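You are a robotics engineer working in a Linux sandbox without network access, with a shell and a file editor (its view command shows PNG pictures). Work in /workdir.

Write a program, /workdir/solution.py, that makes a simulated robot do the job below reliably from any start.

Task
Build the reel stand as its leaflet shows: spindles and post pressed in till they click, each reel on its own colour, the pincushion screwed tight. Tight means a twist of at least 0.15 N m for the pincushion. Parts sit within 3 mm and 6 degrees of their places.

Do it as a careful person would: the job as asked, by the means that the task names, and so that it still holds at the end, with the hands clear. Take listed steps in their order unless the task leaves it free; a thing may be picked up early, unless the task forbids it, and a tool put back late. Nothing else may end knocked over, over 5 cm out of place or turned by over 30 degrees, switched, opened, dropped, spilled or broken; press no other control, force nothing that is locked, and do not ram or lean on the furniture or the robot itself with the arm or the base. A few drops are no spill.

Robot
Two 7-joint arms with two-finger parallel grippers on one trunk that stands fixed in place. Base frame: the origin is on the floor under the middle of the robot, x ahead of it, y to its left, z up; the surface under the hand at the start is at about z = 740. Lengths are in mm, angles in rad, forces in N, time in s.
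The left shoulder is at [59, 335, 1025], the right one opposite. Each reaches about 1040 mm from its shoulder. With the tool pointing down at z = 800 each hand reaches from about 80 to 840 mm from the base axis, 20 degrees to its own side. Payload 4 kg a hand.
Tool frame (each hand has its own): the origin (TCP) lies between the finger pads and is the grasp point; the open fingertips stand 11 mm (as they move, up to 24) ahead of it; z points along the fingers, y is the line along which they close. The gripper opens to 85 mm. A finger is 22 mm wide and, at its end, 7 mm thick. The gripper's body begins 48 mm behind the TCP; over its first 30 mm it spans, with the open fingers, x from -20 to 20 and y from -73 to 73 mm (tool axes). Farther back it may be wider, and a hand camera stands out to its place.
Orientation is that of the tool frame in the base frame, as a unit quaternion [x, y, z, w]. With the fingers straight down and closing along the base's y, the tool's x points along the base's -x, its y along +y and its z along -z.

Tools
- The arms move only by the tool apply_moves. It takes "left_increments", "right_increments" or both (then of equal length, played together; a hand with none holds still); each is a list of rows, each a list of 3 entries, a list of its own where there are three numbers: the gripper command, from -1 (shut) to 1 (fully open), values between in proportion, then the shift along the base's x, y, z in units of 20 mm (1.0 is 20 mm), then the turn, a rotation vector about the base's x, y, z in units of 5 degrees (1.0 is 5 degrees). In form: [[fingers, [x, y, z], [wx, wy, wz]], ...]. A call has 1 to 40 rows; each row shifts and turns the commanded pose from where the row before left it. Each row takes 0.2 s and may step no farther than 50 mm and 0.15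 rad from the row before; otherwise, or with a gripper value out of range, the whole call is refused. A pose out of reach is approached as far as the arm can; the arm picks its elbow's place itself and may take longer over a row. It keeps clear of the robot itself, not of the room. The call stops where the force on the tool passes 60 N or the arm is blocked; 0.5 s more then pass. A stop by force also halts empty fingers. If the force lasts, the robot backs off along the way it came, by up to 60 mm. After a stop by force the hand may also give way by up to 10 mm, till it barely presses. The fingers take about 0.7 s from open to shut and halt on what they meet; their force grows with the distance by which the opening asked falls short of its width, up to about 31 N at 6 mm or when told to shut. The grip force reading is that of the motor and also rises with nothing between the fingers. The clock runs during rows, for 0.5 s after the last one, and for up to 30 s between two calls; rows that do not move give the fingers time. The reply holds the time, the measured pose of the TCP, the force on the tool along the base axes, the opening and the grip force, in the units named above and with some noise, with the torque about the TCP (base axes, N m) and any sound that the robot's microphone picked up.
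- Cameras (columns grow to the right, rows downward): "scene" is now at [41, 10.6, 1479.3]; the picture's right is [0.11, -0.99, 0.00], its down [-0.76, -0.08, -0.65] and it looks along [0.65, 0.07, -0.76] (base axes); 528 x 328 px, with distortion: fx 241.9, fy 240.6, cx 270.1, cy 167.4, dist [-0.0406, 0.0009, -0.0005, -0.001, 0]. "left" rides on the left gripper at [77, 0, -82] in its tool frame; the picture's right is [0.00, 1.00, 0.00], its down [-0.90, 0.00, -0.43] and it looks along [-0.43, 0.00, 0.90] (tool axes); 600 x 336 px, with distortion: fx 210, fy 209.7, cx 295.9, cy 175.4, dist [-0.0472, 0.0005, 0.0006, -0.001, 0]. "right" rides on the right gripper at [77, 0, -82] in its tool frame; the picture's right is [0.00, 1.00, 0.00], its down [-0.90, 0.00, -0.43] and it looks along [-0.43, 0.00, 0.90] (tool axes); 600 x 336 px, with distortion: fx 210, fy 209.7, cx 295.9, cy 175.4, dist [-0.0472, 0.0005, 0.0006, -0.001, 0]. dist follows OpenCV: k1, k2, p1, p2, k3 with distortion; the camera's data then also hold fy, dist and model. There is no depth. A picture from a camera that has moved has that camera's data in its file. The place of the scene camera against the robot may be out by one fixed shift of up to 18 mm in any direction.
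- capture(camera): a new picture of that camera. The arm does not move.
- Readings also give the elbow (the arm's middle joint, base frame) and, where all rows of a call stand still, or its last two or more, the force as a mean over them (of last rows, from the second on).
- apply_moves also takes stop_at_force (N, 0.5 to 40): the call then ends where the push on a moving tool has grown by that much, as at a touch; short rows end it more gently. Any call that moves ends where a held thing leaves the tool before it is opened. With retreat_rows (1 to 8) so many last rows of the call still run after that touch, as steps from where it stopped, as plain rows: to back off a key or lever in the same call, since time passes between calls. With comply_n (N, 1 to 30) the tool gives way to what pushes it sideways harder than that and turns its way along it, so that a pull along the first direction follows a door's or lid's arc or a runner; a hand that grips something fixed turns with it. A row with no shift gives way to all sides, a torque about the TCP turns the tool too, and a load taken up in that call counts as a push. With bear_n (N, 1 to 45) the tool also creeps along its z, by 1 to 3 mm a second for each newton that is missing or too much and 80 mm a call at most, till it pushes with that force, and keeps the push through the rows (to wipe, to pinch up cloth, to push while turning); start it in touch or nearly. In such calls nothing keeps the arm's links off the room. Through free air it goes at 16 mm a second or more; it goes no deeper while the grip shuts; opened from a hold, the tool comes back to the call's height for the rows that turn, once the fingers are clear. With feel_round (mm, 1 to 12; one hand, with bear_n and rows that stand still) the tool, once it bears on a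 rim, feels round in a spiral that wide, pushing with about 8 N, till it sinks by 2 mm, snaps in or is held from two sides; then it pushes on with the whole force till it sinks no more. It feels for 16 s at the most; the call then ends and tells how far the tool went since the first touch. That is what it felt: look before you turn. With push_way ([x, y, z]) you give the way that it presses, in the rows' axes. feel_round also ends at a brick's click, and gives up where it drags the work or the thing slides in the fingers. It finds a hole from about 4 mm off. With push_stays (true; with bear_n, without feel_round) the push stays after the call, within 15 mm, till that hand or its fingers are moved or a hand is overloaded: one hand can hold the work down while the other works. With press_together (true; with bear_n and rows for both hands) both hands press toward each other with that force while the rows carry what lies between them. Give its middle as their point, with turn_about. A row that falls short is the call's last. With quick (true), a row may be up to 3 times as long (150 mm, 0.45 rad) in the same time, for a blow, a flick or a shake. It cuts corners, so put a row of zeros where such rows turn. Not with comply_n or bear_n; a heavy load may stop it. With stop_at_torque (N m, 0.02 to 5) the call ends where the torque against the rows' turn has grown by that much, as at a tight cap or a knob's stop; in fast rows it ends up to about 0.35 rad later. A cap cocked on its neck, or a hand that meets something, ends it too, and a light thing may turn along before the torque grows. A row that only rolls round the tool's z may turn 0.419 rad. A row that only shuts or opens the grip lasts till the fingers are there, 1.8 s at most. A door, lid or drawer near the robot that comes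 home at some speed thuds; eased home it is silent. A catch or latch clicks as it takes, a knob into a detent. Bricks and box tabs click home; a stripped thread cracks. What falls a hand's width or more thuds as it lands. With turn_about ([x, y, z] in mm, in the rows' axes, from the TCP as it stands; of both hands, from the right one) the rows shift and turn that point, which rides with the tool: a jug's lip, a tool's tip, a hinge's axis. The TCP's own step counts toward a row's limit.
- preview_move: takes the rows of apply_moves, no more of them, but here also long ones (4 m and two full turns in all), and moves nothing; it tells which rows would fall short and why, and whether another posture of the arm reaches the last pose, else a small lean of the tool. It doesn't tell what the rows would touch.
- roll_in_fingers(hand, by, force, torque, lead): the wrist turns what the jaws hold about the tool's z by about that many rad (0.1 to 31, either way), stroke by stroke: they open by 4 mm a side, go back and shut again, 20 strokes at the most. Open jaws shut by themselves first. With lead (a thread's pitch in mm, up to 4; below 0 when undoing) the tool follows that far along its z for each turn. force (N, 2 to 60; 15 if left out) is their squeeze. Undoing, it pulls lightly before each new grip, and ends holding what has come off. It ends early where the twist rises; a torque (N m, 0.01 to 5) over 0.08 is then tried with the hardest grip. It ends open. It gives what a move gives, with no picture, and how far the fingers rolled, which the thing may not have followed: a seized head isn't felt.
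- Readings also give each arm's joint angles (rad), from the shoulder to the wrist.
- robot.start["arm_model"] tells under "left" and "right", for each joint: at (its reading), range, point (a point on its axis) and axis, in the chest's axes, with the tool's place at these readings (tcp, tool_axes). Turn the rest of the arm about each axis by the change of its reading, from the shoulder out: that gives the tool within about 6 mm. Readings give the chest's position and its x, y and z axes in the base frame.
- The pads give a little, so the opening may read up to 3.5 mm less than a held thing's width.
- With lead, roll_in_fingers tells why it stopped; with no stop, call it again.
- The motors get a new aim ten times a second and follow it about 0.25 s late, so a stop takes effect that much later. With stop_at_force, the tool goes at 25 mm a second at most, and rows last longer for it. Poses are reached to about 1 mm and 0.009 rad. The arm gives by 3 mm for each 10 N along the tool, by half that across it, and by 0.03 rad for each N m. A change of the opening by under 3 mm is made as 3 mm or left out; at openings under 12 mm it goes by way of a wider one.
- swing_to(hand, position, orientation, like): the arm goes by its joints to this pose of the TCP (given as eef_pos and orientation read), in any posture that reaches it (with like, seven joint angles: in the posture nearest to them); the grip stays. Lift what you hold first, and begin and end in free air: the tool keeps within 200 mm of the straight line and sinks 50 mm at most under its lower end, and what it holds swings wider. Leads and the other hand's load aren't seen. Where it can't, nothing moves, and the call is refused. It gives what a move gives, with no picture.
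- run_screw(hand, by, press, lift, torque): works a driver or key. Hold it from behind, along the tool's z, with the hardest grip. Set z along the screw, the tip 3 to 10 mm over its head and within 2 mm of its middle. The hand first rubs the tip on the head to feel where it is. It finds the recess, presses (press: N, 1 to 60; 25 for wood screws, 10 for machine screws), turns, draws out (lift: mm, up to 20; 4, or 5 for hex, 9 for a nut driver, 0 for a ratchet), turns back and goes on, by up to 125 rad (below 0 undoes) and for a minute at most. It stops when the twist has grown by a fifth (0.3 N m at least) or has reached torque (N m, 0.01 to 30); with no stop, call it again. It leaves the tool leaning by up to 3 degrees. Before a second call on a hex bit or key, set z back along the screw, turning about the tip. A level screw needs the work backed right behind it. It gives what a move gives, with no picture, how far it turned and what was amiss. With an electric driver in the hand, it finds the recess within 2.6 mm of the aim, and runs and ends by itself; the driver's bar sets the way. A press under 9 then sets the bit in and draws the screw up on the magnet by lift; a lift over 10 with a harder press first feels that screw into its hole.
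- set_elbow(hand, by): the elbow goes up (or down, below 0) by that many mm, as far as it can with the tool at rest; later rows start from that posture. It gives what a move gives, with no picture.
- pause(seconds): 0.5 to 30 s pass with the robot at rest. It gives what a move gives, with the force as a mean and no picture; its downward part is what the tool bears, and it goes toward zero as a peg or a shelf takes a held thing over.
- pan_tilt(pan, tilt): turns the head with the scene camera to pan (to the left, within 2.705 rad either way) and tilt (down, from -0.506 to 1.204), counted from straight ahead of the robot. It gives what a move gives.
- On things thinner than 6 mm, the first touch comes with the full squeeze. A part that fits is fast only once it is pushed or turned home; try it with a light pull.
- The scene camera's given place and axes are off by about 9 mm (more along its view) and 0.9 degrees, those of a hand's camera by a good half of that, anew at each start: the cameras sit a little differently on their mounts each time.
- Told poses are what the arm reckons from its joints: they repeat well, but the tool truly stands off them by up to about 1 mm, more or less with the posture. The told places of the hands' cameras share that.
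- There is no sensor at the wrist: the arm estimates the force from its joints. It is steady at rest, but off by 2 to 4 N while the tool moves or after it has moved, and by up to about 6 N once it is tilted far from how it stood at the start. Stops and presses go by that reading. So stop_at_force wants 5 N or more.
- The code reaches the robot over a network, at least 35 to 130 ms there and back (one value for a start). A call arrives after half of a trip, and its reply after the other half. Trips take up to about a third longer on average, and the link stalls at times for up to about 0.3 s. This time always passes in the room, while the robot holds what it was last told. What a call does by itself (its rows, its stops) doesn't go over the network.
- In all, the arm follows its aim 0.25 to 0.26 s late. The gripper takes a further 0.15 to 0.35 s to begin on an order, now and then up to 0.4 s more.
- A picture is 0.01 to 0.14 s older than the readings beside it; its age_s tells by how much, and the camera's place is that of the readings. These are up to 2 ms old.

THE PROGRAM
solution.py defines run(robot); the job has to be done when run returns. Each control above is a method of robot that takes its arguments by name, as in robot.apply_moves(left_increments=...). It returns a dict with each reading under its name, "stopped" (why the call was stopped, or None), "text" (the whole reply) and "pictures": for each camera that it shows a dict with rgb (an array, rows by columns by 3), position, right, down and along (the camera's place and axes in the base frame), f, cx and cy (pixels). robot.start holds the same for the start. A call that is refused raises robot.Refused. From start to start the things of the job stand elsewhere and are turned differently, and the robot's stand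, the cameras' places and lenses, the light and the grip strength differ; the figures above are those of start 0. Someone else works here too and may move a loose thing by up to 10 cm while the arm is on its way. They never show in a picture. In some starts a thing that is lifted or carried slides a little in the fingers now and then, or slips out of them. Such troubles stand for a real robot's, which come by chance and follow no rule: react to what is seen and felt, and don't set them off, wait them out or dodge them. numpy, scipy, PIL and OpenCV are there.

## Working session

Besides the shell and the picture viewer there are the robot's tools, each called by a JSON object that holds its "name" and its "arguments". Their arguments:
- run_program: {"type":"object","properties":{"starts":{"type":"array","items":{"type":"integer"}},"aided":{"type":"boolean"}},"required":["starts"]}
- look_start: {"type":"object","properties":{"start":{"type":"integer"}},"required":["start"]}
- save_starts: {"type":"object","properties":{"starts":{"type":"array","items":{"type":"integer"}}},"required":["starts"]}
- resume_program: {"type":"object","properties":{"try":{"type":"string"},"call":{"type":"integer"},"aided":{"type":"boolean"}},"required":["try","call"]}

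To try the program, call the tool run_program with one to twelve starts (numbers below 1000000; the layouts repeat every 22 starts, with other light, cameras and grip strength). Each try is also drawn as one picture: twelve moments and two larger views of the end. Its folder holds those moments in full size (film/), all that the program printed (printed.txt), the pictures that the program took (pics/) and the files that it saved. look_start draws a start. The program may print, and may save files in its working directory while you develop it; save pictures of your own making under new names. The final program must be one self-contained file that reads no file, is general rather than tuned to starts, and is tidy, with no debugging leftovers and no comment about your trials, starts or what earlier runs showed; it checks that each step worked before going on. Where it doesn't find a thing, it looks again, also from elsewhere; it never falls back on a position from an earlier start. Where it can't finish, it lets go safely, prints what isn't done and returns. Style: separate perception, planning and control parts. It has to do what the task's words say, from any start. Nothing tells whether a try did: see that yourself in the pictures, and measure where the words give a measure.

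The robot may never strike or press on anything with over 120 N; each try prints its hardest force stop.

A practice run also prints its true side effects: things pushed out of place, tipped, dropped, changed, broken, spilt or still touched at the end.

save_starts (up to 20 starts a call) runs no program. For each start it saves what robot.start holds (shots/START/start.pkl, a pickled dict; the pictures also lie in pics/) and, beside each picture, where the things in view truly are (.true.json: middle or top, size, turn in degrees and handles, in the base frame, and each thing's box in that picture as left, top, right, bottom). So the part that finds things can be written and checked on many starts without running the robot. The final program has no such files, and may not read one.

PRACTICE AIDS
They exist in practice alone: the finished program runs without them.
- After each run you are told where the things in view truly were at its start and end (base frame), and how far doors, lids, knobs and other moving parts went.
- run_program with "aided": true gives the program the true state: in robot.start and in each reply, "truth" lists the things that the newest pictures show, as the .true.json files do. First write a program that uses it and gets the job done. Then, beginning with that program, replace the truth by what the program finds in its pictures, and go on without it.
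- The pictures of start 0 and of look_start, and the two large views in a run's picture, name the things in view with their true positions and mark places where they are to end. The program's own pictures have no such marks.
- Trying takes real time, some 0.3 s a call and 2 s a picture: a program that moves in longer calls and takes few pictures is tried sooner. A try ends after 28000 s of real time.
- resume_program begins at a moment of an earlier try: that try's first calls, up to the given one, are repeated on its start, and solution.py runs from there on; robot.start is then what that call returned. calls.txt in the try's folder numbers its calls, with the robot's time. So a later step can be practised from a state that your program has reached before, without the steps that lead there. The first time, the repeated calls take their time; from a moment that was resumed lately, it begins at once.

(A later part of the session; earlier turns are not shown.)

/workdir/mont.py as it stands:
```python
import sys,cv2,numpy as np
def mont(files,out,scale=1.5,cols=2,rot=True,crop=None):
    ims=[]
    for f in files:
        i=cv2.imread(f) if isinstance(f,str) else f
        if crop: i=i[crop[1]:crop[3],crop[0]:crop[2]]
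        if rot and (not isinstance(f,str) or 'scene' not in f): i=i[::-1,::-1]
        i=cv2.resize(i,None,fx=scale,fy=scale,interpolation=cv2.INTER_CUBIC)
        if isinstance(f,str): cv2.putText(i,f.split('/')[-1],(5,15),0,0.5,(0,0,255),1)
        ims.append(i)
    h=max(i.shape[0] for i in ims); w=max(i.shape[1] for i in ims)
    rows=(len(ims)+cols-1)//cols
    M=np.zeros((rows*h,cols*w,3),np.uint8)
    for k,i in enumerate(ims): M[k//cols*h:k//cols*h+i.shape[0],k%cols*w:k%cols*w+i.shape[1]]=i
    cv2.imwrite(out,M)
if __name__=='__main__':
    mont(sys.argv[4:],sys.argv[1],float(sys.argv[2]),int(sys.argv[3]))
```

```bash
cd /workdir && cat src/e_plan.py src/e_up.py; cat rec.py
```

```text
# ======================================================================================
# Planning
# ======================================================================================

PITCHES = (15, 20, 25, 30, 35, 40, 45)


class Trouble(Exception):
    """A step can't be planned, or didn't go as planned."""


@dataclass(eq=False)
class Slot:
    """A place on the stand for a kind of thing, given relative to the part in another slot."""
    kind: str
    carrier: "Slot"
    offset: np.ndarray
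    ring: int = -1
    part: Thing = None
    home: bool = False

    @property
    def seat(self):
        return upright(self.carrier.part.pose(self.offset), self.carrier.part.pose.yaw)


def list_slots(base):
    """The places on the stand in the leaflet's order; within a step, the farthest first."""
    def far_first(points):
        return np.argsort(-base.pose(points)[:, 0])

    ground = Slot("base", None, np.zeros(3), part=base)
    spindles = [Slot("spindle", ground, HOLES[k] + HOLE_FLOOR * UP, k) for k in far_first(HOLES)]
    reels = [Slot("reel", slot, (BASE_TOP - HOLE_FLOOR) * UP, slot.ring) for slot in spindles]
    post = Slot("post", ground, BASE_TOP * UP)
    disc = Slot("disc", post, POST_SHOULDER * UP)
    bobbins = [Slot("bobbin", disc, PINS[k] + DISC_PLATE * UP) for k in far_first(PINS)]
    return spindles + reels + [post, disc] + bobbins + [Slot("cushion", post, CUSHION_SEAT * UP)]


def choose(loose, slot, attempt):
    """The thing to take for a slot: the nearest that fits, and another one at each new attempt."""
    fitting = [thing for thing in loose if thing.kind == slot.kind and not thing.lies
               and (slot.kind != "reel" or thing.ring == slot.ring)]
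    if not fitting:
        raise Trouble(f"no {slot.kind} stands in sight")
    return sorted(fitting, key=lambda thing: thing.pose.pos[0])[attempt % len(fitting)]


@dataclass(frozen=True)
class Grip:
    """How a kind of thing is taken: width, room for each finger and the best lean of the hand.

    The thing's axis crosses the pads at depth along the tool, and their lowest corner stays
    at one of the heights above the thing's foot.
    """
    width: float
    room: float
    pitch: float
    depth: float
    heights: tuple

    @property
    def opening(self):
        return self.width + 2 * self.room


GRIPS = {
    "spindle": Grip(8, 9, 25, 5.5, (26,)),
    "reel": Grip(36, 6, 22, 7, (12, 28)),
    "post": Grip(28, 9, 20, 5.5, (56,)),
    "disc": Grip(28, 5, 20, 22, (DISC_PLATE + 2,)),
    "bobbin": Grip(21, 5, 15, 22, (2,)),
    "cushion": Grip(44, 5, 20, 16, (5,)),
}


def hand_turn(yaw, pitch):
    """The hand leaning by pitch toward yaw, with its camera on the upper side."""
    return turn(yaw) * Rotation.from_euler("y", -pitch, degrees=True) * Rotation.from_quat([1, 0, 0, 0])


def nominal_hold(kind, pitch, height):
    """The pose in the tool frame of a thing that is gripped as planned."""
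    rot = hand_turn(0, pitch)
    crossing = rot.apply([0, 0, GRIPS[kind].depth])
    corner = rot.apply([-11, 0, 24])
    return Pose(np.array([-crossing[0], 0, height - corner[2]]), rot).inv()


def centred_hold(tool, pose, pads):
    """The pose in the tool frame of a thing once the fingers have shut on it, pads mm up its axis."""
    local = tool.inv() * pose
    axis = local.rot.apply(UP)
    rot = hand_turn(0, np.degrees(np.arctan2(axis[0], -axis[2]))).inv()
    return Pose(local(pads * UP) * [1, 0, 1] - rot.apply(pads * UP), rot)


@dataclass(frozen=True)
class Reach:
    """What an arm can reach, by the distance of its wrist from its shoulder."""
    shoulder: np.ndarray
    span: float
    hand: float

    def margin(self, tool):
        away = np.linalg.norm(tool([0, 0, -self.hand]) - self.shoulder)
        return min(self.span - 15 - away, away - 255)

    def bearing(self, place):
        return np.degrees(np.arctan2(place[1] - self.shoulder[1], place[0] - self.shoulder[0]))

    def aloft(self, rot):
        """The tool's pose at a turn of the hand, with the wrist high up where it can turn freely."""
        return Pose(self.shoulder + [420, 0, 260] + rot.apply([0, 0, self.hand]), rot)


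def is_askew(tool):
    """Whether the hand leans far, or with its camera on the lower side."""
    camera_rise, _, rise = tool.rot.as_matrix()[2]
    return camera_rise < -0.1 or rise > -0.67


def clearance(tool, opening, things, table):
    """The least gap between the hand and the things or the cards."""
    points = tool(hand_points(opening))
    near = [thing for thing in things if np.linalg.norm(thing.pose.pos[:2] - tool.pos[:2]) < 400]
    return min([table.gap_to_cards(points).min()] + [thing.distance(points).min() for thing in near])


def awkwardness(reach, tools, opening, things, table, lift):
    """A cost for poses of the tool that grows near the end of the arm's reach and near things.

    The hand has to reach lift mm higher too.
    """
    margin = min(reach.margin(tool.shifted(up * UP)) for tool in tools for up in (0, lift))
    if margin <= 0:
        return np.inf
    gap = min(clearance(tool, opening, things, table) for tool in tools)
    return (max(0, 30 - margin) / 20) ** 2 + (max(0, 7 - gap) / 1.5) ** 2


def best_stance(reach, kind, pose, hold, things, table, lift, sweep=0):
    """The cost and yaw of the best way to stand over a thing at pose, holding it as hold.

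    The hand has to turn by sweep either way from there.
    """
    bearing = reach.bearing(pose.pos)
    if kind in SYMMETRY:
        offsets = wrap(pose.yaw - bearing + np.arange(4) * 90.0)
    else:
        offsets = np.arange(-100, 101, 10.0)
    best = np.inf, bearing
    for offset in sorted(offsets[abs(offsets) < 105], key=abs):
        cost = (offset / 45) ** 2
        if cost >= best[0]:
            break
        tools = [upright(pose.pos, bearing + offset + way) * hold.inv() for way in {-sweep, sweep}]
        cost += awkwardness(reach, tools, GRIPS[kind].opening, things, table, lift)
        if cost < best[0]:
            best = cost, bearing + offset
    return best


@dataclass(frozen=True)
class Transfer:
    """Which arm takes a thing, how it holds it, and the thing's yaw to the hand when taken."""
    cost: float
    side: str
    hold: Pose
    yaw: float


def plan_transfer(reaches, thing, seat, things, table, sweep):
    """The best way to bring a thing to its seat with one lean of the hand, or None."""
    grip, others = GRIPS[thing.kind], [other for other in things if other is not thing]
    plans = []
    for (side, reach), pitch, height in product(reaches.items(), PITCHES, grip.heights):
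        hold = nominal_hold(thing.kind, pitch, height)
        take, yaw = best_stance(reach, thing.kind, thing.pose, hold, others, table, 140)
        if np.isfinite(take):
            put, _ = best_stance(reach, thing.kind, seat, hold, others, table, 90, sweep)
            across = max(0, -thing.pose.pos[1] * np.sign(reach.shoulder[1])) / 60
            cost = take + put + across + ((pitch - grip.pitch) / 8) ** 2 + 2 * (height > grip.heights[0])
            plans.append(Transfer(cost, side, hold, yaw))
    return min((plan for plan in plans if np.isfinite(plan.cost)), key=lambda p: p.cost, default=None)


def screwing_stance(reach, cushion, things, table, sweep):
    """The hold and middle yaw with which the hand, as upright as it can be, turns the cushion."""
    others = [other for other in things if other is not cushion]
    stances = []
    for pitch in PITCHES:
        hold = nominal_hold("cushion", pitch, GRIPS["cushion"].heights[0])
        cost, yaw = best_stance(reach, "cushion", cushion.pose, hold, others, table, 60, sweep)
        stances.append((cost + (pitch / 15) ** 2, hold, yaw))
    return min(stances, key=lambda stance: stance[0])[1:]


def pressing_pose(reach, top):
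    """The tool's pose, as upright as the arm reaches, with its shut fingertips on a point."""
    for pitch in range(0, 31, 5):
        rot = hand_turn(reach.bearing(top), pitch)
        tool = Pose(top + rot.apply([pitch / 8, 0, -24]), rot)
        if reach.margin(tool.shifted(20 * UP)) > 0:
            break
    return tool


def safe_height(start, goal, hang, things):
    """The tool's height at which all that hangs from it passes over the things on the way."""
    way = np.linspace(start[:2], goal[:2], 12)
    tops = [thing.top[2] for thing in things
            if np.linalg.norm(way - thing.pose.pos[:2], axis=1).min() < thing.radius + 110]
    return max(tops + [TABLE_Z + 20]) + 16 + hang


def viewpoint(target, yaw, pitch, distance):
    """The tool's pose at which its camera looks at a target from that far."""
    rot = hand_turn(yaw, pitch)
    return Pose(target - rot.apply(CAMERA_PLACE + distance * CAMERA_AXIS + [15, 0, 0]), rot)


# ======================================================================================
# Planning: a thing that has fallen over
# ======================================================================================

LEANS_AND_HEIGHTS = {
    "spindle": ((75, 66, -38), (32, 42, 52)),
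    "reel": ((66, 60, -36), (9,)),
    "post": ((72, 62, -36), (30, 55)),
    "cushion": ((60, -36), (3,)),
}


@dataclass(frozen=True)
class Righting:
    """Which arm takes a lying thing, the tool's pose in its frame, its width there and where it goes."""
    cost: float
    side: str
    start: Pose
    grasp: Pose
    width: float
    goal: Pose

    @property
    def opening(self):
        return min(85, self.width + 12)


def lying_grasps(thing):
    """Ways to take a lying thing: the tool's pose in its frame, its width, whether it can stand then.

    To stand it up the fingers close across it, leaning toward its foot. Steeper grasps, and
    those by its two ends, only serve to move it to a better place. Its own x points down.
    """
    leans, heights = LEANS_AND_HEIGHTS[thing.kind]
    width, below = GRIPS[thing.kind].width, min(SOLIDS[thing.kind][0].half[0] - 0.5, 12)
    for lean, height in product(leans + (90, 110, 125), heights):
        rot = hand_turn(0 if lean > 0 else 180, lean)
        tips = rot.apply(fingertips(width))
        yield Pose(np.array([below - tips[:, 0].max(), 0, height - tips[:, 2].min()]), rot), width, lean < 90
    for lean, yaw in product((0, 15, 30), (90, -90)) if thing.kind in ("spindle", "reel") else ():
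        rot = lying(thing.kind, UP, 0).pose.rot.inv() * hand_turn(yaw, lean)
        low, high = rot.apply(fingertips(thing.height))
        under = low + [0, min(0.5, 0.06 * below) if lean else 0.5, 0] * (high - low)
        yield Pose([below, 0, thing.height / 2] - under, rot), thing.height, False


def free_spots(reach, things, table):
    """A few roomy places on the table near an arm."""
    spots = plane(np.arange(table.low[0] + 50, 740, 15), np.arange(table.low[1] + 50, table.high[1] - 50, 15),
                  TABLE_Z).reshape(-1, 3)
    room = np.min([thing.distance(spots + 5 * UP) for thing in things], 0)
    worth, chosen = np.minimum(room, 70) - abs(spots[:, 1] - reach.shoulder[1]) / 10, []
    for _ in range(5):
        chosen.append(spots[worth.argmax()])
        worth[np.linalg.norm(spots - chosen[-1], axis=1) < 60] = -np.inf
    return chosen


def resting_poses(kind, stands, reach, things, table):
    """Where a thing may be set down, each with a cost: a standing spindle in the rack, all else on the table."""
    if kind == "spindle" and stands:
        spots = [seat.pos for rack in things if rack.kind == "rack" for seat in rack_seats(rack)
                 if all(thing.distance(seat(40 * UP)) > 5 for thing in things)]
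    else:
        spots = free_spots(reach, things, table)
    for spot, offset in product(spots, (-20, 20, -50, 50, -85, 85)):
        yaw = reach.bearing(spot) + offset
        rest = Thing(kind, upright(spot, yaw)) if stands else lying(kind, spot, yaw + 180)
        axis = rest.pose(np.outer(np.linspace(0, rest.height, 7), UP))
        if stands or min(thing.distance(axis).min() for thing in things) > rest.radius + 5:
            yield rest.pose, (offset / 60) ** 2


def plan_righting(reaches, thing, things, table):
    """The ways to stand a lying thing up or to lay it where that is easier, the best first."""
    others, plans = [other for other in things if other is not thing], []
    end_for_end = thing.pose.turned(turn(180), thing.middle)
    off_floor = 6 * UP * (thing.pose.pos[2] - thing.radius > TABLE_Z + 5)
    rests = {(side, stands): list(resting_poses(thing.kind, stands, reach, others, table))
             for side, reach in reaches.items() for stands in (True, False)}

    def cost(reach, tool, width):
        backward = max(0, -tool.rot.apply(UP) @ heading(reach.bearing(tool.pos)))
        return (backward / 0.15) ** 2 + awkwardness(reach, [tool], min(85, width + 12), others, table, 80)

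    for (side, reach), start in product(reaches.items(), [thing.pose] + [end_for_end] * (thing.kind == "reel")):
        for grasp, width, stands in lying_grasps(thing):
            take = cost(reach, (start * grasp).shifted(off_floor), width)
            if take < 30:
                put, goal = min(((cost(reach, goal * grasp, width) + askance, goal)
                                 for goal, askance in rests[side, stands]), key=itemgetter(0), default=(np.inf, None))
                if put < 30:
                    plans.append(Righting(take + put + 8 * (not stands), side, start, grasp, width, goal))
    return sorted(plans, key=lambda plan: plan.cost)




# ---- development recorder ----
import pickle as _pk, traceback as _tb, sys as _sys
_run = run
class _Rec:
    def __init__(s, r):
        s._r = r; s.start = r.start; s.Refused = r.Refused; s.log = [('start', {}, dict(r.start), '')]
    def __getattr__(s, name):
        def call(**kw):
            where = '>'.join(f.name for f in _tb.extract_stack()[:-1] if f.name not in ('run', 'build', '<module>') and 'solution' in f.filename)
            try: rep = getattr(s._r, name)(**kw)
            except s.Refused as e:
                s.log.append((name, kw, {'refused': str(e)}, where)); raise
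            s.log.append((name, kw, dict(rep), where)); return rep
        return call
def run(robot):
    r = _Rec(robot)
    try: _run(r)
    except Exception: print("\n".join(l[:150] for l in _tb.format_exc().splitlines()[-7:]))
    finally:
        for e in r.log:
            if 'pictures' in e[2]:
                e[2]['pictures'] = {c: {**p, 'rgb': cv2.imencode('.png', np.ascontiguousarray(p['rgb']))[1]} for c, p in e[2]['pictures'].items()}
        _pk.dump(r.log, open('log.pkl', 'wb'))
```

```bash
cd /workdir && cat src/b_view.py src/c_find.py
```

```text
# ======================================================================================
# Perception: pictures, edges and the fitting of outlines
# ======================================================================================

WOOD = np.array([0.75, 0.57, 0.34])
CHANNELS = {
    "any": lambda rgb: rgb,
    "light": lambda rgb: rgb.mean(-1, keepdims=True),
    "dark": lambda rgb: -rgb.mean(-1, keepdims=True),
    "blue": lambda rgb: rgb[..., 2:],
    "brass": lambda rgb: -rgb[..., 2:],
    "green": lambda rgb: rgb[..., 1:2],
    "yellow": lambda rgb: rgb[..., 1:2] - rgb[..., 2:],
    "vivid": lambda rgb: np.ptp(rgb, axis=-1, keepdims=True),
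    "dull": lambda rgb: -np.ptp(rgb, axis=-1, keepdims=True),
    "pink": lambda rgb: np.minimum(rgb[..., :1] + rgb[..., 2:] - 2 * rgb[..., 1:2], 0.25),
    "wood": lambda rgb: -np.linalg.norm(rgb - WOOD, axis=-1, keepdims=True),
}


class View:
    """A hand camera's picture with the pose of the tool that carried it."""

    def __init__(self, picture, tool, opening, mount):
        self.tool, self.opening = tool, opening
        axes = np.array([picture["right"], picture["down"], picture["along"]], float).T
        self.told = Pose(np.array(picture["position"], float), Rotation.from_matrix(axes))
        self.focal = np.array([picture["f"], picture.get("fy", picture["f"])])
        self.centre = np.array([picture["cx"], picture["cy"]])
        self.dist = np.array(picture.get("dist", np.zeros(5)), float)
        self.rgb = cv2.GaussianBlur(np.asarray(picture["rgb"], np.float32) / 255, (0, 0), 0.6)
        self.set_mount(mount)
        self.balance()

    def set_mount(self, mount):
        """Corrects the camera's told pose by a shift and a turn in its own axes."""
        self.camera = self.told * Pose(mount[:3], Rotation.from_rotvec(mount[3:]))
        self.axes = self.camera.rot.as_matrix()
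        self.__dict__.pop("free", None)

    @cached_property
    def free(self):
        """1 where the picture isn't covered by the hand, else 0."""
        free = np.pad(np.ones(np.subtract(self.rgb.shape[:2], 4), np.float32), 2)
        for link in finger_blocks(self.opening) + [block((0, -40, 40, -60), (35, -40, 40, -66), (3, 9, 2))]:
            hull = cv2.convexHull(self.project(self.tool(link)).round().astype(np.int32))
            cv2.fillConvexPoly(free, hull, 0)
        return free

    def balance(self):
        """Takes out exposure and colour cast by the wood of the table."""
        pixels = self.project(plane(np.arange(520, 840, 5), np.arange(-450, 450, 5), TABLE_Z))
        rgb = self.sample(pixels)[self.sample(pixels, self.free) > 0.5] + 1e-3
        green, blue = rgb[:, 1] / rgb[:, 0], rgb[:, 2] / rgb[:, 0]
        wood = rgb[(abs(green - 0.76) < 0.14) & (abs(blue - 0.45) < 0.17) & (rgb[:, 0] > 0.35)]
        if len(wood) > 100:
            self.rgb *= (WOOD / np.median(wood, 0)).astype(np.float32)

    def project(self, points):
        local = (points - self.camera.pos) @ self.axes
        depth = np.maximum(local[..., 2], 1)
        x, y = local[..., 0] / depth, local[..., 1] / depth
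        r2 = np.minimum(x * x + y * y, 5)
        k1, k2, p1, p2, k3 = self.dist
        gain = 1 + r2 * (k1 + r2 * (k2 + r2 * k3))
        bent = np.stack([x * gain + 2 * p1 * x * y + p2 * (r2 + 2 * x * x),
                         y * gain + 2 * p2 * x * y + p1 * (r2 + 2 * y * y)], -1)
        return bent * self.focal + self.centre

    def sample(self, pixels, image=None):
        image = self.rgb if image is None else image
        pixels = np.clip(pixels, -9, 9999).astype(np.float32)
        grid = pixels if pixels.ndim == 3 else pixels.reshape(-1, 1, 2)
        values = cv2.remap(image, grid, None, cv2.INTER_LINEAR)
        return values.reshape(pixels.shape[:-1] + image.shape[2:])

    def shows(self, points, things=()):
        """Which of the points are in the picture and behind neither a finger nor a thing."""
        seen = self.sample(self.project(points), self.free) > 0.9
        for thing in things:
            seen &= ~thing.hides(points, self.camera.pos)
        return seen


def plane(xs, ys, z):
    return np.stack(np.broadcast_arrays(xs[:, None], ys[None, :], z), -1).astype(float)


@dataclass
class Edge:
    """Points along an outline. Seen from above, the channel is higher to the left of it."""
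    points: np.ndarray
    tangents: np.ndarray
    channel: str = "any"
    reach: float = np.inf

    def seen_from(self, eye):
        return self


@dataclass
class Dome:
    """The outline of an upright spheroid, which depends on where it is seen from."""
    radius: float
    rise: float
    z: float
    channel: str

    def seen_from(self, eye):
        half = np.array([self.radius, self.radius, self.rise])
        eye = (eye - self.z * UP) / half
        away = np.linalg.norm(eye)
        facing = tipping(eye)
        rim = circle(np.sqrt(1 - away ** -2), 1 / away)
        return Edge(facing.apply(rim.points) * half + self.z * UP, facing.apply(rim.tangents), self.channel)


@dataclass
class Flank:
    """One side of a cylinder's outline, or of a band that spreads less far round toward the eye."""
    radius: float
    low: float
    high: float
    side: int
    channel: str
    spread: float

    def seen_from(self, eye):
        spread = min(np.arccos(min(self.radius / np.hypot(*eye[:2]), 1)), np.radians(self.spread))
        foot = self.radius * heading(np.degrees(np.arctan2(eye[1], eye[0]) + self.side * spread))
        return line(*[foot + self.low * UP, foot + self.high * UP][::self.side], self.channel, 12)


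def flanks(radius, low, high, channel="any", spread=90):
    return [Flank(radius, low, high, side, channel, spread) for side in (1, -1)]


def circle(radius, z, channel="any", at=(0, 0, 0), count=36):
    angles = np.arange(count) * 360.0 / count
    points = np.add(at, radius * heading(angles) + z * UP)
    return Edge(points, heading(angles + 90), channel, radius)


def line(start, end, channel="any", count=8):
    start, span = np.array(start, float), np.subtract(end, start)
    points = start + np.linspace(0.12, 0.88, count)[:, None] * span
    return Edge(points, np.tile(span / np.linalg.norm(span), (count, 1)), channel)


def corners(half, z):
    return np.array([[1, -1, 0], [1, 1, 0], [-1, 1, 0], [-1, -1, 0]]) * half + z * UP


def square(half, z, channel="any", count=8):
    ends = corners(half, z)
    return [line(ends[k - 1], ends[k], channel, count) for k in range(4)]


def uprights(half, low, high, count=10):
    return [line(a, b, count=count) for a, b in zip(corners(half, low), corners(half, high))]


def in_sight(view, edges, pose, things):
    """The stretches of the edges that the view shows."""
    eye = pose.inv()(view.camera.pos)
    edges = [edge.seen_from(eye) for edge in edges]
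    seen = view.shows(pose(np.vstack([edge.points for edge in edges])), things)
    parts = np.split(seen, np.cumsum([len(edge.points) for edge in edges])[:-1])
    return [replace(edge, points=edge.points[part], tangents=edge.tangents[part])
            for edge, part in zip(edges, parts) if part.any()]


def normals(view, points, tangents):
    """Pixels of the points and the directions, in the picture, to the right of the edge."""
    pixels = view.project(points)
    along = view.project(points + 0.1 * tangents) - pixels
    along /= np.linalg.norm(along, axis=-1, keepdims=True) + 1e-9
    return pixels, np.stack([-along[..., 1], along[..., 0]], -1)


def contrast(view, pixels, across, channel):
    """The step in the channel across an edge at these pixels."""
    step = CHANNELS[channel](view.sample(pixels - across)) \
        - CHANNELS[channel](view.sample(pixels + across))
    return np.linalg.norm(step, axis=-1) / np.sqrt(3) if channel == "any" else step[..., 0]


def trace(view, edges, pose, reach):
    """Finds each edge point in the picture, up to reach mm across the edge."""
    found = []
    for edge in edges:
        points = pose(edge.points)
        pixels, across = normals(view, points, pose.rot.apply(edge.tangents))
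        scale = view.focal[0] / np.linalg.norm(points.mean(0) - view.camera.pos)
        span = max(1.5, min(reach, edge.reach) * scale)
        steps = np.arange(-np.ceil(2 * span), np.ceil(2 * span) + 1) / 2
        probes = pixels[:, None] + across[:, None] * steps[:, None]
        strength = contrast(view, probes, across[:, None], edge.channel)
        left, mid, right = strength[:, :-2], strength[:, 1:-1], strength[:, 2:]
        peaks = np.where((mid >= left) & (mid > right), np.maximum(mid, 0), 0)
        best = (peaks * np.exp(-0.7 * (steps[1:-1] / span) ** 2)).argmax(1)
        left, mid, right, peak = (a[np.arange(len(best)), best] for a in (left, mid, right, peaks))
        shift = 0.25 * (right - left) / np.maximum(2 * mid - left - right, 1e-6)
        offset = steps[1:-1][best] + np.clip(shift, -0.25, 0.25)
        found.append((edge.points, pixels + across * offset[:, None], across,
                      np.clip((peak - 0.012) / 0.06, 0, 1)))
    return [np.concatenate(column) for column in zip(*found)]


def play(shift=(0, 0, 0), swing=(0, 0, 0), axes=Rotation.identity()):
    """The ways a pose may be off: expected shifts and turns along and about the axes."""
    ways = np.kron(np.eye(2), axes.as_matrix().T) * np.r_[shift, np.radians(swing)][:, None]
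    return ways[ways.any(1)]


def fit(views, edges, pose, ways, reach, things=(), kind=None, pivot=None):
    """Moves a pose till its edges lie on those in the views.

    Gives the pose and the share of the visible edge points that were met.
    """
    pivot = pose.pos if pivot is None else pivot

    def moved(x):
        twist = x @ ways
        return pose.turned(Rotation.from_rotvec(twist[3:]), pivot).shifted(twist[:3])

    def misses(x, traces):
        now = moved(x)
        return np.concatenate([((view.project(now(points)) - pixels) * across).sum(1)
                               for view, (points, pixels, across, _) in traces])

    x = np.zeros(len(ways))
    for span, spread in ((reach, 2.0), (reach / 2, 1.0), (reach / 4, 0.6), (0, 0.5)):
        now = moved(x)
        hiding = list(things) + ([Thing(kind, now)] if kind else [])
        seen = [(view, in_sight(view, edges, now, hiding)) for view in views]
        traces = [(view, trace(view, part, now, span)) for view, part in seen if part]
        if sum(len(found[0]) for _, found in traces) < 8:
            return pose, 0.0
        strength = np.concatenate([found[3] for _, found in traces])
        for _ in range(5):
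            miss = misses(x, traces)
            slope = np.stack([misses(x + 1e-3 * e, traces) - miss for e in np.eye(len(x))], 1) * 1e3
            weight = strength / (1 + (miss / spread) ** 2) / spread ** 2
            x = x - np.linalg.solve(slope.T * weight @ slope + np.eye(len(x)),
                                    slope.T * weight @ miss + x)
    return moved(x), float(np.mean(strength * (abs(misses(x, traces)) < 1)))


def edge_scores(views, edges, pose, shifts, things=(), kind=None):
    """How well the edges meet the views for each of many shifts of the pose."""
    total, count = np.zeros(len(shifts)), 0
    hiding = list(things) + ([Thing(kind, pose)] if kind else [])
    for view in views:
        for edge in in_sight(view, edges, pose, hiding):
            points = pose(edge.points) + shifts[:, None]
            pixels, across = normals(view, points, pose.rot.apply(edge.tangents))
            total += np.clip(contrast(view, pixels, across, edge.channel), -0.1, 0.1).sum(1)
            count += len(edge.points)
    return 10 * total / max(count, 8)


def around(reach, step=1.0):
    """Level shifts on a grid."""
    steps = np.arange(-reach, reach + step / 2, step)
    return plane(steps, steps, 0).reshape(-1, 3)


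# ======================================================================================
# Perception: the base and the cameras' mounts
# ======================================================================================

RING = [circle(21.3, BASE_TOP, "vivid", count=32)]


class Chart:
    """A level grid over the table on which views are laid out and compared."""

    def __init__(self, step):
        self.step = step
        self.xs, self.ys = np.arange(440, 900, step), np.arange(-640, 640, step)

    def lay(self, view, height, image):
        """An image as it falls on a level above the table, and where it is valid."""
        pixels = view.project(plane(self.xs, self.ys, TABLE_Z + height))
        return view.sample(pixels, image), view.sample(pixels, view.free)

    def ring_mean(self, values, valid, inner, outer, stretch=0, yaw=0):
        """The mean over a ring round each cell, and the share of the ring that is valid.

        The ring may be stretched to an oval, both ways along yaw.
        """
        offsets = around(np.ceil((outer + stretch) / self.step)) * self.step
        along, across, _ = abs(turn(-yaw).apply(offsets)).T
        radius = np.hypot(np.maximum(along - stretch, 0), across).reshape(round(len(offsets) ** 0.5), -1)
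        kernel = ((radius >= inner) & (radius <= outer)).astype(np.float32)
        share, total = (cv2.filter2D(a, -1, kernel / kernel.sum(), borderType=cv2.BORDER_CONSTANT)
                        for a in (valid, values * valid))
        return total / np.maximum(share, 0.05), share

    def standing_out(self, views, height, measure, inside, outside, cap, *oval):
        """By how much a measure of colour is higher in one ring than in another, over all views."""
        total = weight = 0
        for view in views:
            laid = self.lay(view, height, measure(view.rgb))
            (first, share), (second, rest) = (self.ring_mean(*laid, *r, *oval) for r in (inside, outside))
            away = np.hypot(self.xs[:, None] - view.camera.pos[0], self.ys - view.camera.pos[1])
            trust = (share > 0.75) * (rest > 0.4) / (1 + (away / 250) ** 4)
            total, weight = total + trust * np.clip(first - second, -cap, cap) / cap, weight + trust
        return total / (weight + 0.05)

    def peaks(self, score, least, apart):
        """Places and scores of the highest cells, the best first; of a flat top, its middle."""
        score, found, cells = score.copy(), [], plane(self.xs, self.ys, TABLE_Z)
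        while (top := score.max()) > least and len(found) < 24:
            away = np.linalg.norm(cells - cells[score == top][0], axis=-1)
            flat = (away < min(apart, 20)) & (score >= 0.95 * top)
            found.append((cells[flat].mean(0), float(top)))
            score[away < apart] = -np.inf
        return found

    def pattern(self, score, points, yaws, least):
        """The pose at which a set of points collects the highest mean score, or None."""
        pose = None
        for yaw in yaws:
            steps = (turn(yaw).apply(points)[:, :2] / self.step).round().astype(int)
            mean = np.mean([np.roll(score, -step, (0, 1)) for step in steps], 0)
            for place, least in self.peaks(mean, least, np.inf):
                pose = upright(place, yaw)
        return pose


def vividness(rgb):
    return np.ptp(rgb, axis=-1)


def spot_base(views):
    """A rough pose of the base by its six vivid rings, or None."""
    chart = Chart(3.0)
    rings = chart.standing_out(views, BASE_TOP, vividness, (8, 18), (24, 29), 0.2)
    return chart.pattern(rings, HOLES, range(0, 60, 3), 0.42)


def ring_pixels(view, base):
    """The middles of the rings that the view shows whole, by their number."""
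    found = {}
    for k, place in enumerate(base(HOLES)):
        if view.shows(place + RING[0].points).mean() > 0.8:
            pose, met = fit([view], RING, upright(place), play((9, 9, 9)), 12)
            if met > 0.75:
                found[k] = view.project(pose(BASE_TOP * UP))
    return found


def finger_edges():
    """The outlines of the open fingers' pads and grey strips, in the tool frame."""
    lines = [((11, 43.75, 6), (11, 43.75, -25), "light", 12),
             ((11, 49, -25), (11, 49, -2), "light", 10),
             ((11, 49, 8), (11, 43.75, 8), "blue", 5),
             ((9, 42.35, 10.1), (-7, 42.35, 10.1), "dark", 8),
             ((-10.55, 42.35, 4), (-10.55, 42.35, -22), "dark", 10)]
    mirror = np.array([1, -1, 1])
    return [line(a, b, channel, count) for a, b, channel, count in lines] \
        + [line(b * mirror, a * mirror, channel, count) for a, b, channel, count in lines]


def finger_pixels(views):
    """Where the open pads lie in the picture, as pairs of a tool point and its pixel."""
    view = copy(views[0])
    view.rgb = np.median([each.rgb for each in views], 0)
    view.free = np.ones_like(view.free)
    shifts = view.tool.rot.apply(around(6, 0.5)[:, [2, 0, 1]])
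    start = view.tool.shifted(shifts[edge_scores([view], finger_edges(), view.tool, shifts).argmax()])
    pose, met = fit([view], finger_edges(), start, play((3, 3, 3), (0, 0, 0.3), view.tool.rot), 2.5)
    pads = np.array([[5.0, 44, -8], [5.0, -44, -8]])
    return list(zip(pads, view.project(pose(pads)))) if met > 0.7 else []


def calibrate(views, base):
    """Sets the mount of a camera's views by the base's rings and by its own fingers.

    Gives the mount, the base's pose and the remaining error in pixels.
    """
    rings = [(view, ring_pixels(view, base)) for view in views]
    rings = [(view, found) for view, found in rings if len(found) >= 3]
    if len(rings) < 3:
        return np.zeros(6), base, np.inf

    def misses(x, fingers):
        for view in views:
            view.set_mount(x[:6])
        middles = upright(x[6:9], x[9])(HOLES + BASE_TOP * UP)
        slack = x[10:].reshape(-1, 3)
        seen = [view.project(middles[k] + off) - pixel
                for (view, found), off in zip(rings, slack) for k, pixel in found.items()]
        seen += [views[0].project(views[0].tool(point)) - pixel for point, pixel in fingers]
        return np.r_[np.ravel(seen) / 0.15, x[:3] / 6, x[3:6] / 0.015, slack.ravel() / 0.7,
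                     (x[8] - TABLE_Z) / 3]

    x = np.r_[np.zeros(6), base.pos, base.yaw, np.zeros(3 * len(rings))]
    x = least_squares(misses, x, x_scale="jac", args=([],)).x
    x = least_squares(misses, x, x_scale="jac", loss="soft_l1", f_scale=3,
                      args=(finger_pixels(views),)).x
    error = 0.15 * np.median(abs(misses(x, [])[:2 * sum(len(found) for _, found in rings)]))
    return x[:6], upright(x[6:9], x[9]), error
```

```bash
cd /workdir && cat src/d_parts.py; cat ed.py lg.py peek.py
```

```text
# ======================================================================================
# Perception: the parts
# ======================================================================================

RACK_HOLES = np.outer(np.arange(6) - 2.5, [RACK_PITCH, 0, 0])
RACK_RIM = corners(1, RACK_TOP) * [122, 20, 1]
OUTLINES = {
    "base": [circle(21.3, BASE_TOP, "vivid", hole, 24) for hole in HOLES]
            + [circle(105, BASE_TOP, "dull", count=90)],
    "rack": [line(RACK_RIM[k - 1], RACK_RIM[k], "blue", 8 if k % 2 else 30) for k in range(4)],
    "spindle": [circle(2.1, SPINDLE_LENGTH, "green", count=16)],
    "reel": [circle(18, REEL_HEIGHT), circle(5, REEL_HEIGHT, "dark", count=24)],
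    "post": square(14, POST_SHOULDER) + square(8, POST_NECK - 1.5, count=5) + square(14, 0)
            + uprights(14, 0, POST_SHOULDER) + uprights(8, POST_SHOULDER, POST_NECK, 3)
            + [circle(3, POST_HEIGHT, count=12)],
    "disc": [circle(52, DISC_PLATE, count=48)] + square(8.5, DISC_HEIGHT, "dark", 5)
            + [circle(1.7, DISC_HEIGHT, "green", pin, 10) for pin in PINS],
    "bobbin": [circle(10.5, BOBBIN_HEIGHT), circle(3.2, BOBBIN_HEIGHT, "dark", count=18)],
    "cushion": [Dome(22.3, 17, CUSHION_RIM, "pink")],
}
FOOT_OUTLINES = {
    "spindle": [circle(4, 2, "brass", count=32)],
    "reel": [circle(18, 0, "wood")],
    "bobbin": [circle(10.5, 0, "light")],
}
LYING_OUTLINES = {
    "spindle": flanks(4.2, 0, SPINDLE_LENGTH, "brass") + flanks(4, 0, SPINDLE_LENGTH, "green", 37)
               + [line((-4, 2, 2), (-4, -2, 2), "green", 10), line((-4, -2, 73), (-4, 2, 73), "green", 10)],
    "reel": flanks(16.5, FLANGE, REEL_HEIGHT - FLANGE)
            + [circle(18, z, count=24) for z in (0, FLANGE, REEL_HEIGHT - FLANGE, REEL_HEIGHT)],
    "post": OUTLINES["post"],
    "cushion": OUTLINES["cushion"] + flanks(22, 0, CUSHION_RIM) + [circle(22, z) for z in (0, 20)],
}
SYMMETRY = {"base": 60, "rack": 180, "post": 90, "disc": 90}
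SURE = 0.45


def lightness(rgb):
    return rgb.mean(-1)


def blueness(rgb):
    return rgb[..., 2].copy()


def greyness(rgb):
    return rgb.min(-1) / (rgb.max(-1) + 0.05)


def pinkness(rgb):
    return np.minimum(rgb[..., 0] - rgb[..., 1], 2 * (rgb[..., 2] - rgb[..., 1]))


def yellowness(rgb):
    return rgb[..., 1] - rgb[..., 2]


def dyedness(rgb):
    """How far a colour is from that of wood, whatever the light on it."""
    return np.linalg.norm(rgb / (rgb.sum(-1, keepdims=True) + 0.05) - WOOD / WOOD.sum(), axis=-1).astype(np.float32)


def nearest_views(views, point, count, things=()):
    """The views that show a point from closest by."""
    good = [view for view in views if view.shows(point + around(5, 5), things).mean() > 0.7]
    return sorted(good, key=lambda view: np.linalg.norm(view.camera.pos - point))[:count]


def settle(views, thing, reach, things=(), swing=0):
    """Fits a thing at rest to the views, up to reach mm and swing degrees from its pose.

    Gives the pose and the share of the outline that was met.
    """
    edges, pose = (LYING_OUTLINES if thing.lies else OUTLINES)[thing.kind], thing.pose
    others, turns = [other for other in things if other is not thing], thing.lies or thing.kind in SYMMETRY
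    shifts, best = around(reach, 1.0 if reach < 7 or thing.kind == "spindle" else 1.5), -np.inf
    for angle in np.arange(-swing, swing + 1, 5.0) if turns else [0.0]:
        tried = thing.pose.turned(turn(angle), thing.middle)
        scores = edge_scores(views, edges, tried, shifts, others, thing.kind)
        if scores.max() > best:
            best, pose = scores.max(), tried.shifted(shifts[scores.argmax()])
    ways = play((3, 3, 0), (0, 0, 4 * turns))
    return fit(views, edges, pose, ways, 2.5, others, thing.kind, pose(thing.height / 2 * UP))


def spot_standing(views, kind, floor):
    """Places at a height above the table that look like a standing thing of that kind.

    Gives each as a thing, a score, and how far off its place and turn may be.
    """
    chart = Chart(2.0)

    def stands_out(height, *rings):
        return chart.standing_out(views, floor + height, *rings)

    if kind == "reel":
        score = np.minimum(stands_out(REEL_HEIGHT, lightness, (7, 16), (0, 3.5), 0.3),
                           2 * stands_out(REEL_HEIGHT, blueness, (8, 16), (20, 26), 0.1))
    elif kind == "bobbin":
        score = np.minimum(stands_out(BOBBIN_HEIGHT, greyness, (4, 9), (14, 20), 0.3),
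                           stands_out(BOBBIN_HEIGHT, lightness, (5, 9), (0, 2), 0.15))
    elif kind == "disc":
        score = stands_out(DISC_HEIGHT, lightness, (20, 48), (0, 7), 0.1)
        if not floor:
            score = np.minimum(score, stands_out(DISC_PLATE, vividness, (57, 66), (20, 48), 0.25))
    elif kind == "cushion":
        score = stands_out(CUSHION_RIM + 3, pinkness, (0, 20), (25, 32), 0.7)
    elif kind == "post":
        sides = np.mean([stands_out(z, blueness, (22, 30), (0, 10), 0.1) for z in (20, 50, 80)], 0)
        score = np.minimum(sides + 0.25, stands_out(POST_HEIGHT - 4, greyness, (0, 3), (7, 13), 0.2))
    else:
        return []
    return [(Thing(kind, upright(place + floor * UP)), score, 4, 45)
            for place, score in chart.peaks(score, 0.4, 1.6 * Thing(kind, upright(UP)).radius)]


def spot_lying(views, kind, floor):
    """The same for a thing that lies on its side."""
    chart = Chart(2.0)
    stands_out = partial(chart.standing_out, views, floor + SOLIDS[kind][0].half[0])
    if kind == "reel":
        score = stands_out(dyedness, (0, 14), (23, 29), 0.12)
        return [(lying(kind, place + floor * UP, 0), s, 4, 90) for place, s in chart.peaks(score, 0.4, 30)]
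    if kind == "cushion":
        score = stands_out(pinkness, (0, 12), (24, 30), 0.7)
        return [(lying(kind, place - 10 * heading(yaw) + floor * UP, yaw), s, 6, 20)
                for place, s in chart.peaks(score, 0.4, 40) for yaw in range(0, 360, 45)]
    if kind not in LYING_OUTLINES:
        return []
    rings = (yellowness, (0, 2), (6, 10), 0.25, 34) if kind == "spindle" else (blueness, (0, 11), (17, 22), 0.22, 34)
    yaws = np.arange(0, 180, 7.5)
    scores = np.array([stands_out(*rings, yaw) for yaw in yaws])
    found = []
    for place, score in chart.peaks(scores.max(0), 0.4, 40):
        yaw = yaws[scores[:, abs(chart.xs - place[0]).argmin(), abs(chart.ys - place[1]).argmin()].argmax()]
        ways = [(yaw, 0)] if kind == "spindle" else [(yaw, 17), (yaw + 180, 17)]
        found += [(lying(kind, place + neck * heading(way) + floor * UP, way), score, 6, 5) for way, neck in ways]
    return found


def find_things(views, kind, count, table, known, thorough):
    """Up to count things of a kind, clear of the known ones.

    They stand on the table. Where too few plainly do, a thorough search goes on to things that
    have fallen over or landed on the base or the disc.
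    """
    floors = [None] + [thing for thing in known if thing.kind in ("base", "disc")]
    found = {}
    for floor, spot in product(floors, (spot_standing, spot_lying)):
        height = floor.pose(SOLIDS[floor.kind][0].high * UP)[2] - TABLE_Z if floor else 0
        for thing, score, reach, swing in spot(views, kind, height):
            inset = floor.radius - np.hypot(*(thing.middle - floor.middle)[:2]) if floor \
                else table.inset(thing.middle) + (0 if thing.lies else 25)
            if inset > 0 and not any(overlap(thing, other) for other in known if other is not floor):
                thing.pose, met = settle(nearest_views(views, thing.top, 3, known), thing, reach, known, swing)
                if DBG is not None: DBG.append((thing, score, met))  # DEBUG
                if met > SURE:
                    found[thing] = met * score * (1 if inset > 17 else 0.5)
        if not thorough or sum(worth > 0.6 for worth in found.values()) >= count:
            break
    things = []
    for thing in sorted(found, key=found.get, reverse=True):
        if not any(overlap(thing, other) for other in things):
            things.append(thing)
    return things[:count]


DBG = None  # DEBUG
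def overlap(thing, other):
    return other.distance(thing.middle if thing.lies else thing.pose(8 * UP)) < 0.6 * thing.radius


def find_rack(views):
    """The block that holds the spindles, found by its row of holes, or None."""
    chart = Chart(2.0)
    holes = chart.standing_out(views, RACK_TOP, blueness, (8, 16), (0, 4), 0.25)
    pose = chart.pattern(holes, RACK_HOLES, range(-90, 90, 1), 0.45)
    if pose is None:
        return None
    rack = Thing("rack", pose)
    rack.pose, met = settle(nearest_views(views, rack.top, 3), rack, 4)
    return rack if met > SURE else None


def rack_seats(rack):
    return [upright(foot) for foot in rack.pose(RACK_HOLES + RACK_FLOOR * UP)]


def find_spindles(views, rack, count, table, known, thorough):
    """The spindles in the rack, whose holes don't show black, and any that lie about."""
    def filled(spindle):
        mouth = spindle.pose((RACK_TOP - RACK_FLOOR) * UP)
        return np.median([view.sample(view.project(mouth + around(1.5, 1.5)))[:, 0].mean()
                          for view in nearest_views(views, mouth, 3)] or 0)

    standing = sorted((Thing("spindle", seat) for seat in rack_seats(rack)), key=filled, reverse=True)[:count]
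    doubtful = sum(filled(spindle) < 0.34 for spindle in standing)
    fallen = find_things(views, "spindle", doubtful, table, known, True) if doubtful and thorough else []
    return standing[:count - len(fallen)] + fallen


def settle_spindle(view, spindle, reach):
    """The pose of a spindle in the rack, leaning in its hole as its top shows, and the share met."""
    standing = Thing("spindle", upright(spindle.pose.pos))
    pose, met = settle([view], standing, reach)
    hole = standing.pose(10 * UP)
    return standing.pose.turned(tipping(pose(SPINDLE_LENGTH * UP) - hole), hole), met


def dome_first(views, spindle, carried):
    """The pose of a lying spindle with its domed end as its top.

    The sheen fades sooner at the dome than at the flat foot. In doubt it has toppled the way it
    was carried.
    """
    along = np.arange(SPINDLE_LENGTH - 7, SPINDLE_LENGTH + 6, 0.25)
    strip = plane(np.arange(-3, 3.1, 0.5), along, 0)[..., [2, 0, 1]]

    def fading(view, pose):
        _, green, blue = np.diff(view.sample(view.project(pose(strip))).mean(0), axis=0).T
        outline, sheen = (np.average(along[1:], weights=np.maximum(step, 1e-6) ** 3) for step in (blue, -green))
        return outline - sheen

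    pose, other = spindle.pose, spindle.pose.turned(turn(180), spindle.middle)
    lead = np.median([fading(view, pose) - fading(view, other) for view in views])
    print("lead", round(lead, 2), round(pose.rot.apply(UP) @ carried / np.linalg.norm(carried), 2))  # DEBUG
    return pose if lead + 0.3 * pose.rot.apply(UP) @ carried / np.linalg.norm(carried) > 0 else other


def hue(rgb):
    red, green, blue = rgb
    return np.degrees(np.arctan2(np.sqrt(3) * (green - blue), 2 * red - green - blue))


def seen_hue(views, points, things):
    """The hue of the more vivid half of what the views show at these points."""
    rgb = np.vstack([view.sample(view.project(points))[view.shows(points, things)] for view in views])
    purity = 1 - greyness(rgb)
    return hue(np.median(rgb[purity >= np.median(purity)], 0)) if len(rgb) > 5 else np.nan


def thread_hues(views, base):
    """The hue of the thread that belongs on each ring; from orange to green it is redder than the paint."""
    paint = np.array([seen_hue(views, hole + circle(14, BASE_TOP).points, []) for hole in base(HOLES)])
    return paint - np.interp(paint, (3, 33, 52, 120, 180), (0, 13, 9, 10, 0))


def name_reels(views, reels, hues, things):
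    """Gives each reel the number of the ring of its colour; hues maps free rings to their hue."""
    thread = np.vstack([circle(16.5, z).points for z in (14, 20, 26, 32)])
    own = np.array([seen_hue(views, reel.pose(thread), things) for reel in reels])
    apart = np.nan_to_num(wrap(own[:, None] - np.array(list(hues.values()))), nan=90.0)
    for reel, ring in zip(*linear_sum_assignment(np.log1p((apart / 6) ** 2))):
        reels[reel].ring = list(hues)[ring]


def align_with_tenon(views, base):
    """The base's pose, turned by whole ring steps so that its axes are those of the square tenon."""
    near = nearest_views(views, base(TENON_TOP * UP), 4)
    edges = square(7, TENON_TOP) + square(8, BASE_TOP)
    poses = [base.turned(turn(angle), base.pos) for angle in (0, 60, 120)]
    return max(poses, key=lambda pose: edge_scores(near, edges, pose, around(1), kind="base").max())


@dataclass
class Table:
    """Two opposite corners of the table top, and how far ahead the cards at its back begin."""
    low: np.ndarray
    high: np.ndarray
    back: float

    def inset(self, place):
        """How far a place lies inside the table's edges."""
        return min(*(place[:2] - self.low), *(self.high - place[:2]))

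    def gap_to_cards(self, points):
        return self.back + 0.2 * (points[..., 2] - TABLE_Z) - points[..., 0]


def find_table(views, base):
    chart = Chart(3.0)
    wood = paper = seen = 0
    for view in views:
        rgb, valid = chart.lay(view, 0, view.rgb)
        shares = rgb / (rgb[..., :1] + 1e-3)
        wood = wood + valid * (abs(shares - WOOD / WOOD[0]).max(-1) < 0.1)
        paper = paper + valid * (greyness(rgb) > 0.65)
        seen = seen + valid
    wood, paper = (ndimage.binary_opening(a > 0.5 * seen, np.ones((4, 4))) for a in (wood, paper))
    patches = ndimage.label(ndimage.binary_closing(wood, np.ones((3, 3))))[0]
    near = np.hypot(chart.xs[:, None] - base.pos[0], chart.ys - base.pos[1]) < 200
    rows, columns = np.nonzero(np.isin(patches, np.unique(patches[near & wood])) & wood)
    top = np.stack([chart.xs[rows], chart.ys[columns]], -1)
    cards = paper & (chart.xs[:, None] > base.pos[0] + 90) & (abs(chart.ys - base.pos[1]) < 330)
    back = chart.xs[cards.sum(1) > 15]
    return Table(top.min(0), top.max(0), back.min() if len(back) else np.inf)


def stand_outline(eye, base, mounted):
    """The edges of the base and of the parts on it, in the base's frame."""
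    edges = list(OUTLINES["base"])
    for part in mounted:
        local = base.pose.inv() * part.pose
        for edge in (edge.seen_from(part.pose.inv()(eye)) for edge in OUTLINES[part.kind]):
            edges.append(replace(edge, points=local(edge.points), tangents=local.rot.apply(edge.tangents)))
    return edges


def fit_stand(views, base, mounted, others, turns=(0,), shift=np.zeros(3)):
    """The pose of the base by its own outline and those of the parts on it, and the share met.

    It may have moved by about that shift, and turned by about one of the turns.
    """
    edges, fits = stand_outline(views[0].camera.pos, base, mounted), []
    for angle in turns:
        stand = [replace(part, pose=part.pose.turned(turn(angle), base.pose.pos).shifted(shift))
                 for part in [base] + mounted]
        fits.append(fit(views, edges, stand[0].pose, play((3, 3, 1), (0, 0, 3)), 5, stand + others))
        if fits[-1][1] > 0.7:
            break
    return max(fits, key=lambda found: found[1])


def find_stand(views, base, mounted):
    """The pose of the base after it may have been pushed aside, and the share met."""
    chart = Chart(3.0)
    rim = chart.standing_out(views, BASE_TOP, vividness, (108, 118), (96, 103), 0.2)
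    rim[np.hypot(chart.xs[:, None] - base.pose.pos[0], chart.ys - base.pose.pos[1]) > 130] = 0
    shifts = [np.zeros(3)] + [(place - base.pose.pos) * [1, 1, 0] for place, _ in chart.peaks(rim, 0.2, 12)[:2]]
    turns = sorted(np.arange(-24, 25, 6), key=abs)
    fits = [fit_stand(views, base, mounted, [], turns, shift) for shift in shifts] if views else []
    return max(fits, key=lambda found: found[1], default=(base.pose, 0.0))


def fit_held(view, kind, hold):
    """How a held thing sits in the fingers: its pose in the tool frame and the share met.

    It may have slid down between the pads or swung about the line on which they close; that is
    believed only where it explains the picture clearly better.
    """
    edges = OUTLINES[kind] + FOOT_OUTLINES.get(kind, [])
    pivot, level = view.tool(PAD_MIDDLE), turn(view.tool.yaw)
    ways = play((0.7, 0.5, 0.4), (0.5, 1, 0.3), level)
    refine = partial(fit, [view], edges, ways=ways, reach=2, kind=kind, pivot=pivot)
    slides = np.array([(x, 0, z) for x in np.arange(-4, 4.5) for z in np.arange(-26, 3.0)])
    best = -np.inf
    for swing in np.arange(-14, 15, 2.0):
        swung = (view.tool * hold).turned(Rotation.from_rotvec(level.apply([0, np.radians(swing), 0])), pivot)
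        scores = edge_scores([view], edges, swung, level.apply(slides), kind=kind)
        scores -= 0.05 * np.linalg.norm(slides / [1.2, 1, 7], axis=1) + 0.02 * abs(swing)
        if scores.max() > best:
            best, slid = scores.max(), swung.shifted(level.apply(slides[scores.argmax()]))
    kept, moved = refine(view.tool * hold), refine(slid)
    pose, met = moved if moved[1] > kept[1] + 0.15 else kept
    return view.tool.inv() * pose, met


def sub(f,a,b):
    f='/workdir/src/'+f; s=open(f).read(); assert s.count(a)==1,(f,a,s.count(a)); open(f,'w').write(s.replace(a,b))
def between(f,a,b,new):
    f='/workdir/src/'+f; s=open(f).read(); i=s.index(a); j=s.index(b,i+1) if b else len(s); open(f,'w').write(s[:i]+new+s[j:])
import pickle,sys,numpy as np,re
np.set_printoptions(suppress=True,precision=1,linewidth=200)
from scipy.spatial.transform import Rotation
def load(d): return pickle.load(open(f'/workdir/runs/{d}/log.pkl','rb'))
def line(i,e):
    n,kw,r,w=e
    w=w.replace('>follow','').replace('fill>','')
    if 'refused' in r: return f"{i} {n} REFUSED {r['refused'][:200]} {w}"
    if n=='capture': return f"{i} capture {kw['camera']} {w}"
    side='left' if ('left_increments' in kw or kw.get('hand')=='left') else 'right'
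    rows=kw.get(side+'_increments')
    opt={k:v for k,v in kw.items() if k.startswith('stop') or k in('bear_n','feel_round')}
    R=Rotation.from_quat(r[side+'_orientation']); z=R.apply([0,0,1]); x=R.apply([1,0,0])
    a=lambda k:','.join(f'{v:.1f}' for v in r[side+k])
    return f"{i} t{r['t']:.0f} {side[0]} {'' if rows else n}{len(rows) if rows else ''} {list(opt.values()) or ''} p{a('_eef_pos')} y{np.degrees(np.arctan2(x[1],x[0])):.0f} F{a('_ft_force')} w{r[side+'_gripper_width']} {'STOP' if r['stopped'] else ''} {r.get('heard','')} {w}"
if __name__=='__main__':
    L=load(sys.argv[1]); a,b=(int(x) for x in sys.argv[2:4]) if len(sys.argv)>3 else (1,len(L))
    pat=sys.argv[4] if len(sys.argv)>4 else ''
    for i in range(a,min(b,len(L))):
        s=line(i,L[i])
        if re.search(pat,s): print(s)
"""peek.py RUN:CALL ... : montage of raw captures (nearest capture at or before the call)."""
import sys,cv2,numpy as np,lg
from mont import mont
ims=[];L={}
for a in sys.argv[1:]:
    d,i=a.split(':'); i=int(i); L.setdefault(d,lg.load(d)); log=L[d]
    while log[i][0]!='capture': i-=1
    p=list(log[i][2]['pictures'].values())[0]; im=cv2.imdecode(p['rgb'],1)[:,:,::-1].copy()
    cv2.putText(im,f'{d} {i}',(5,15),0,0.5,(0,0,255),1); ims.append(im)
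mont(ims,'v/a.png',1,2,rot=False)
```

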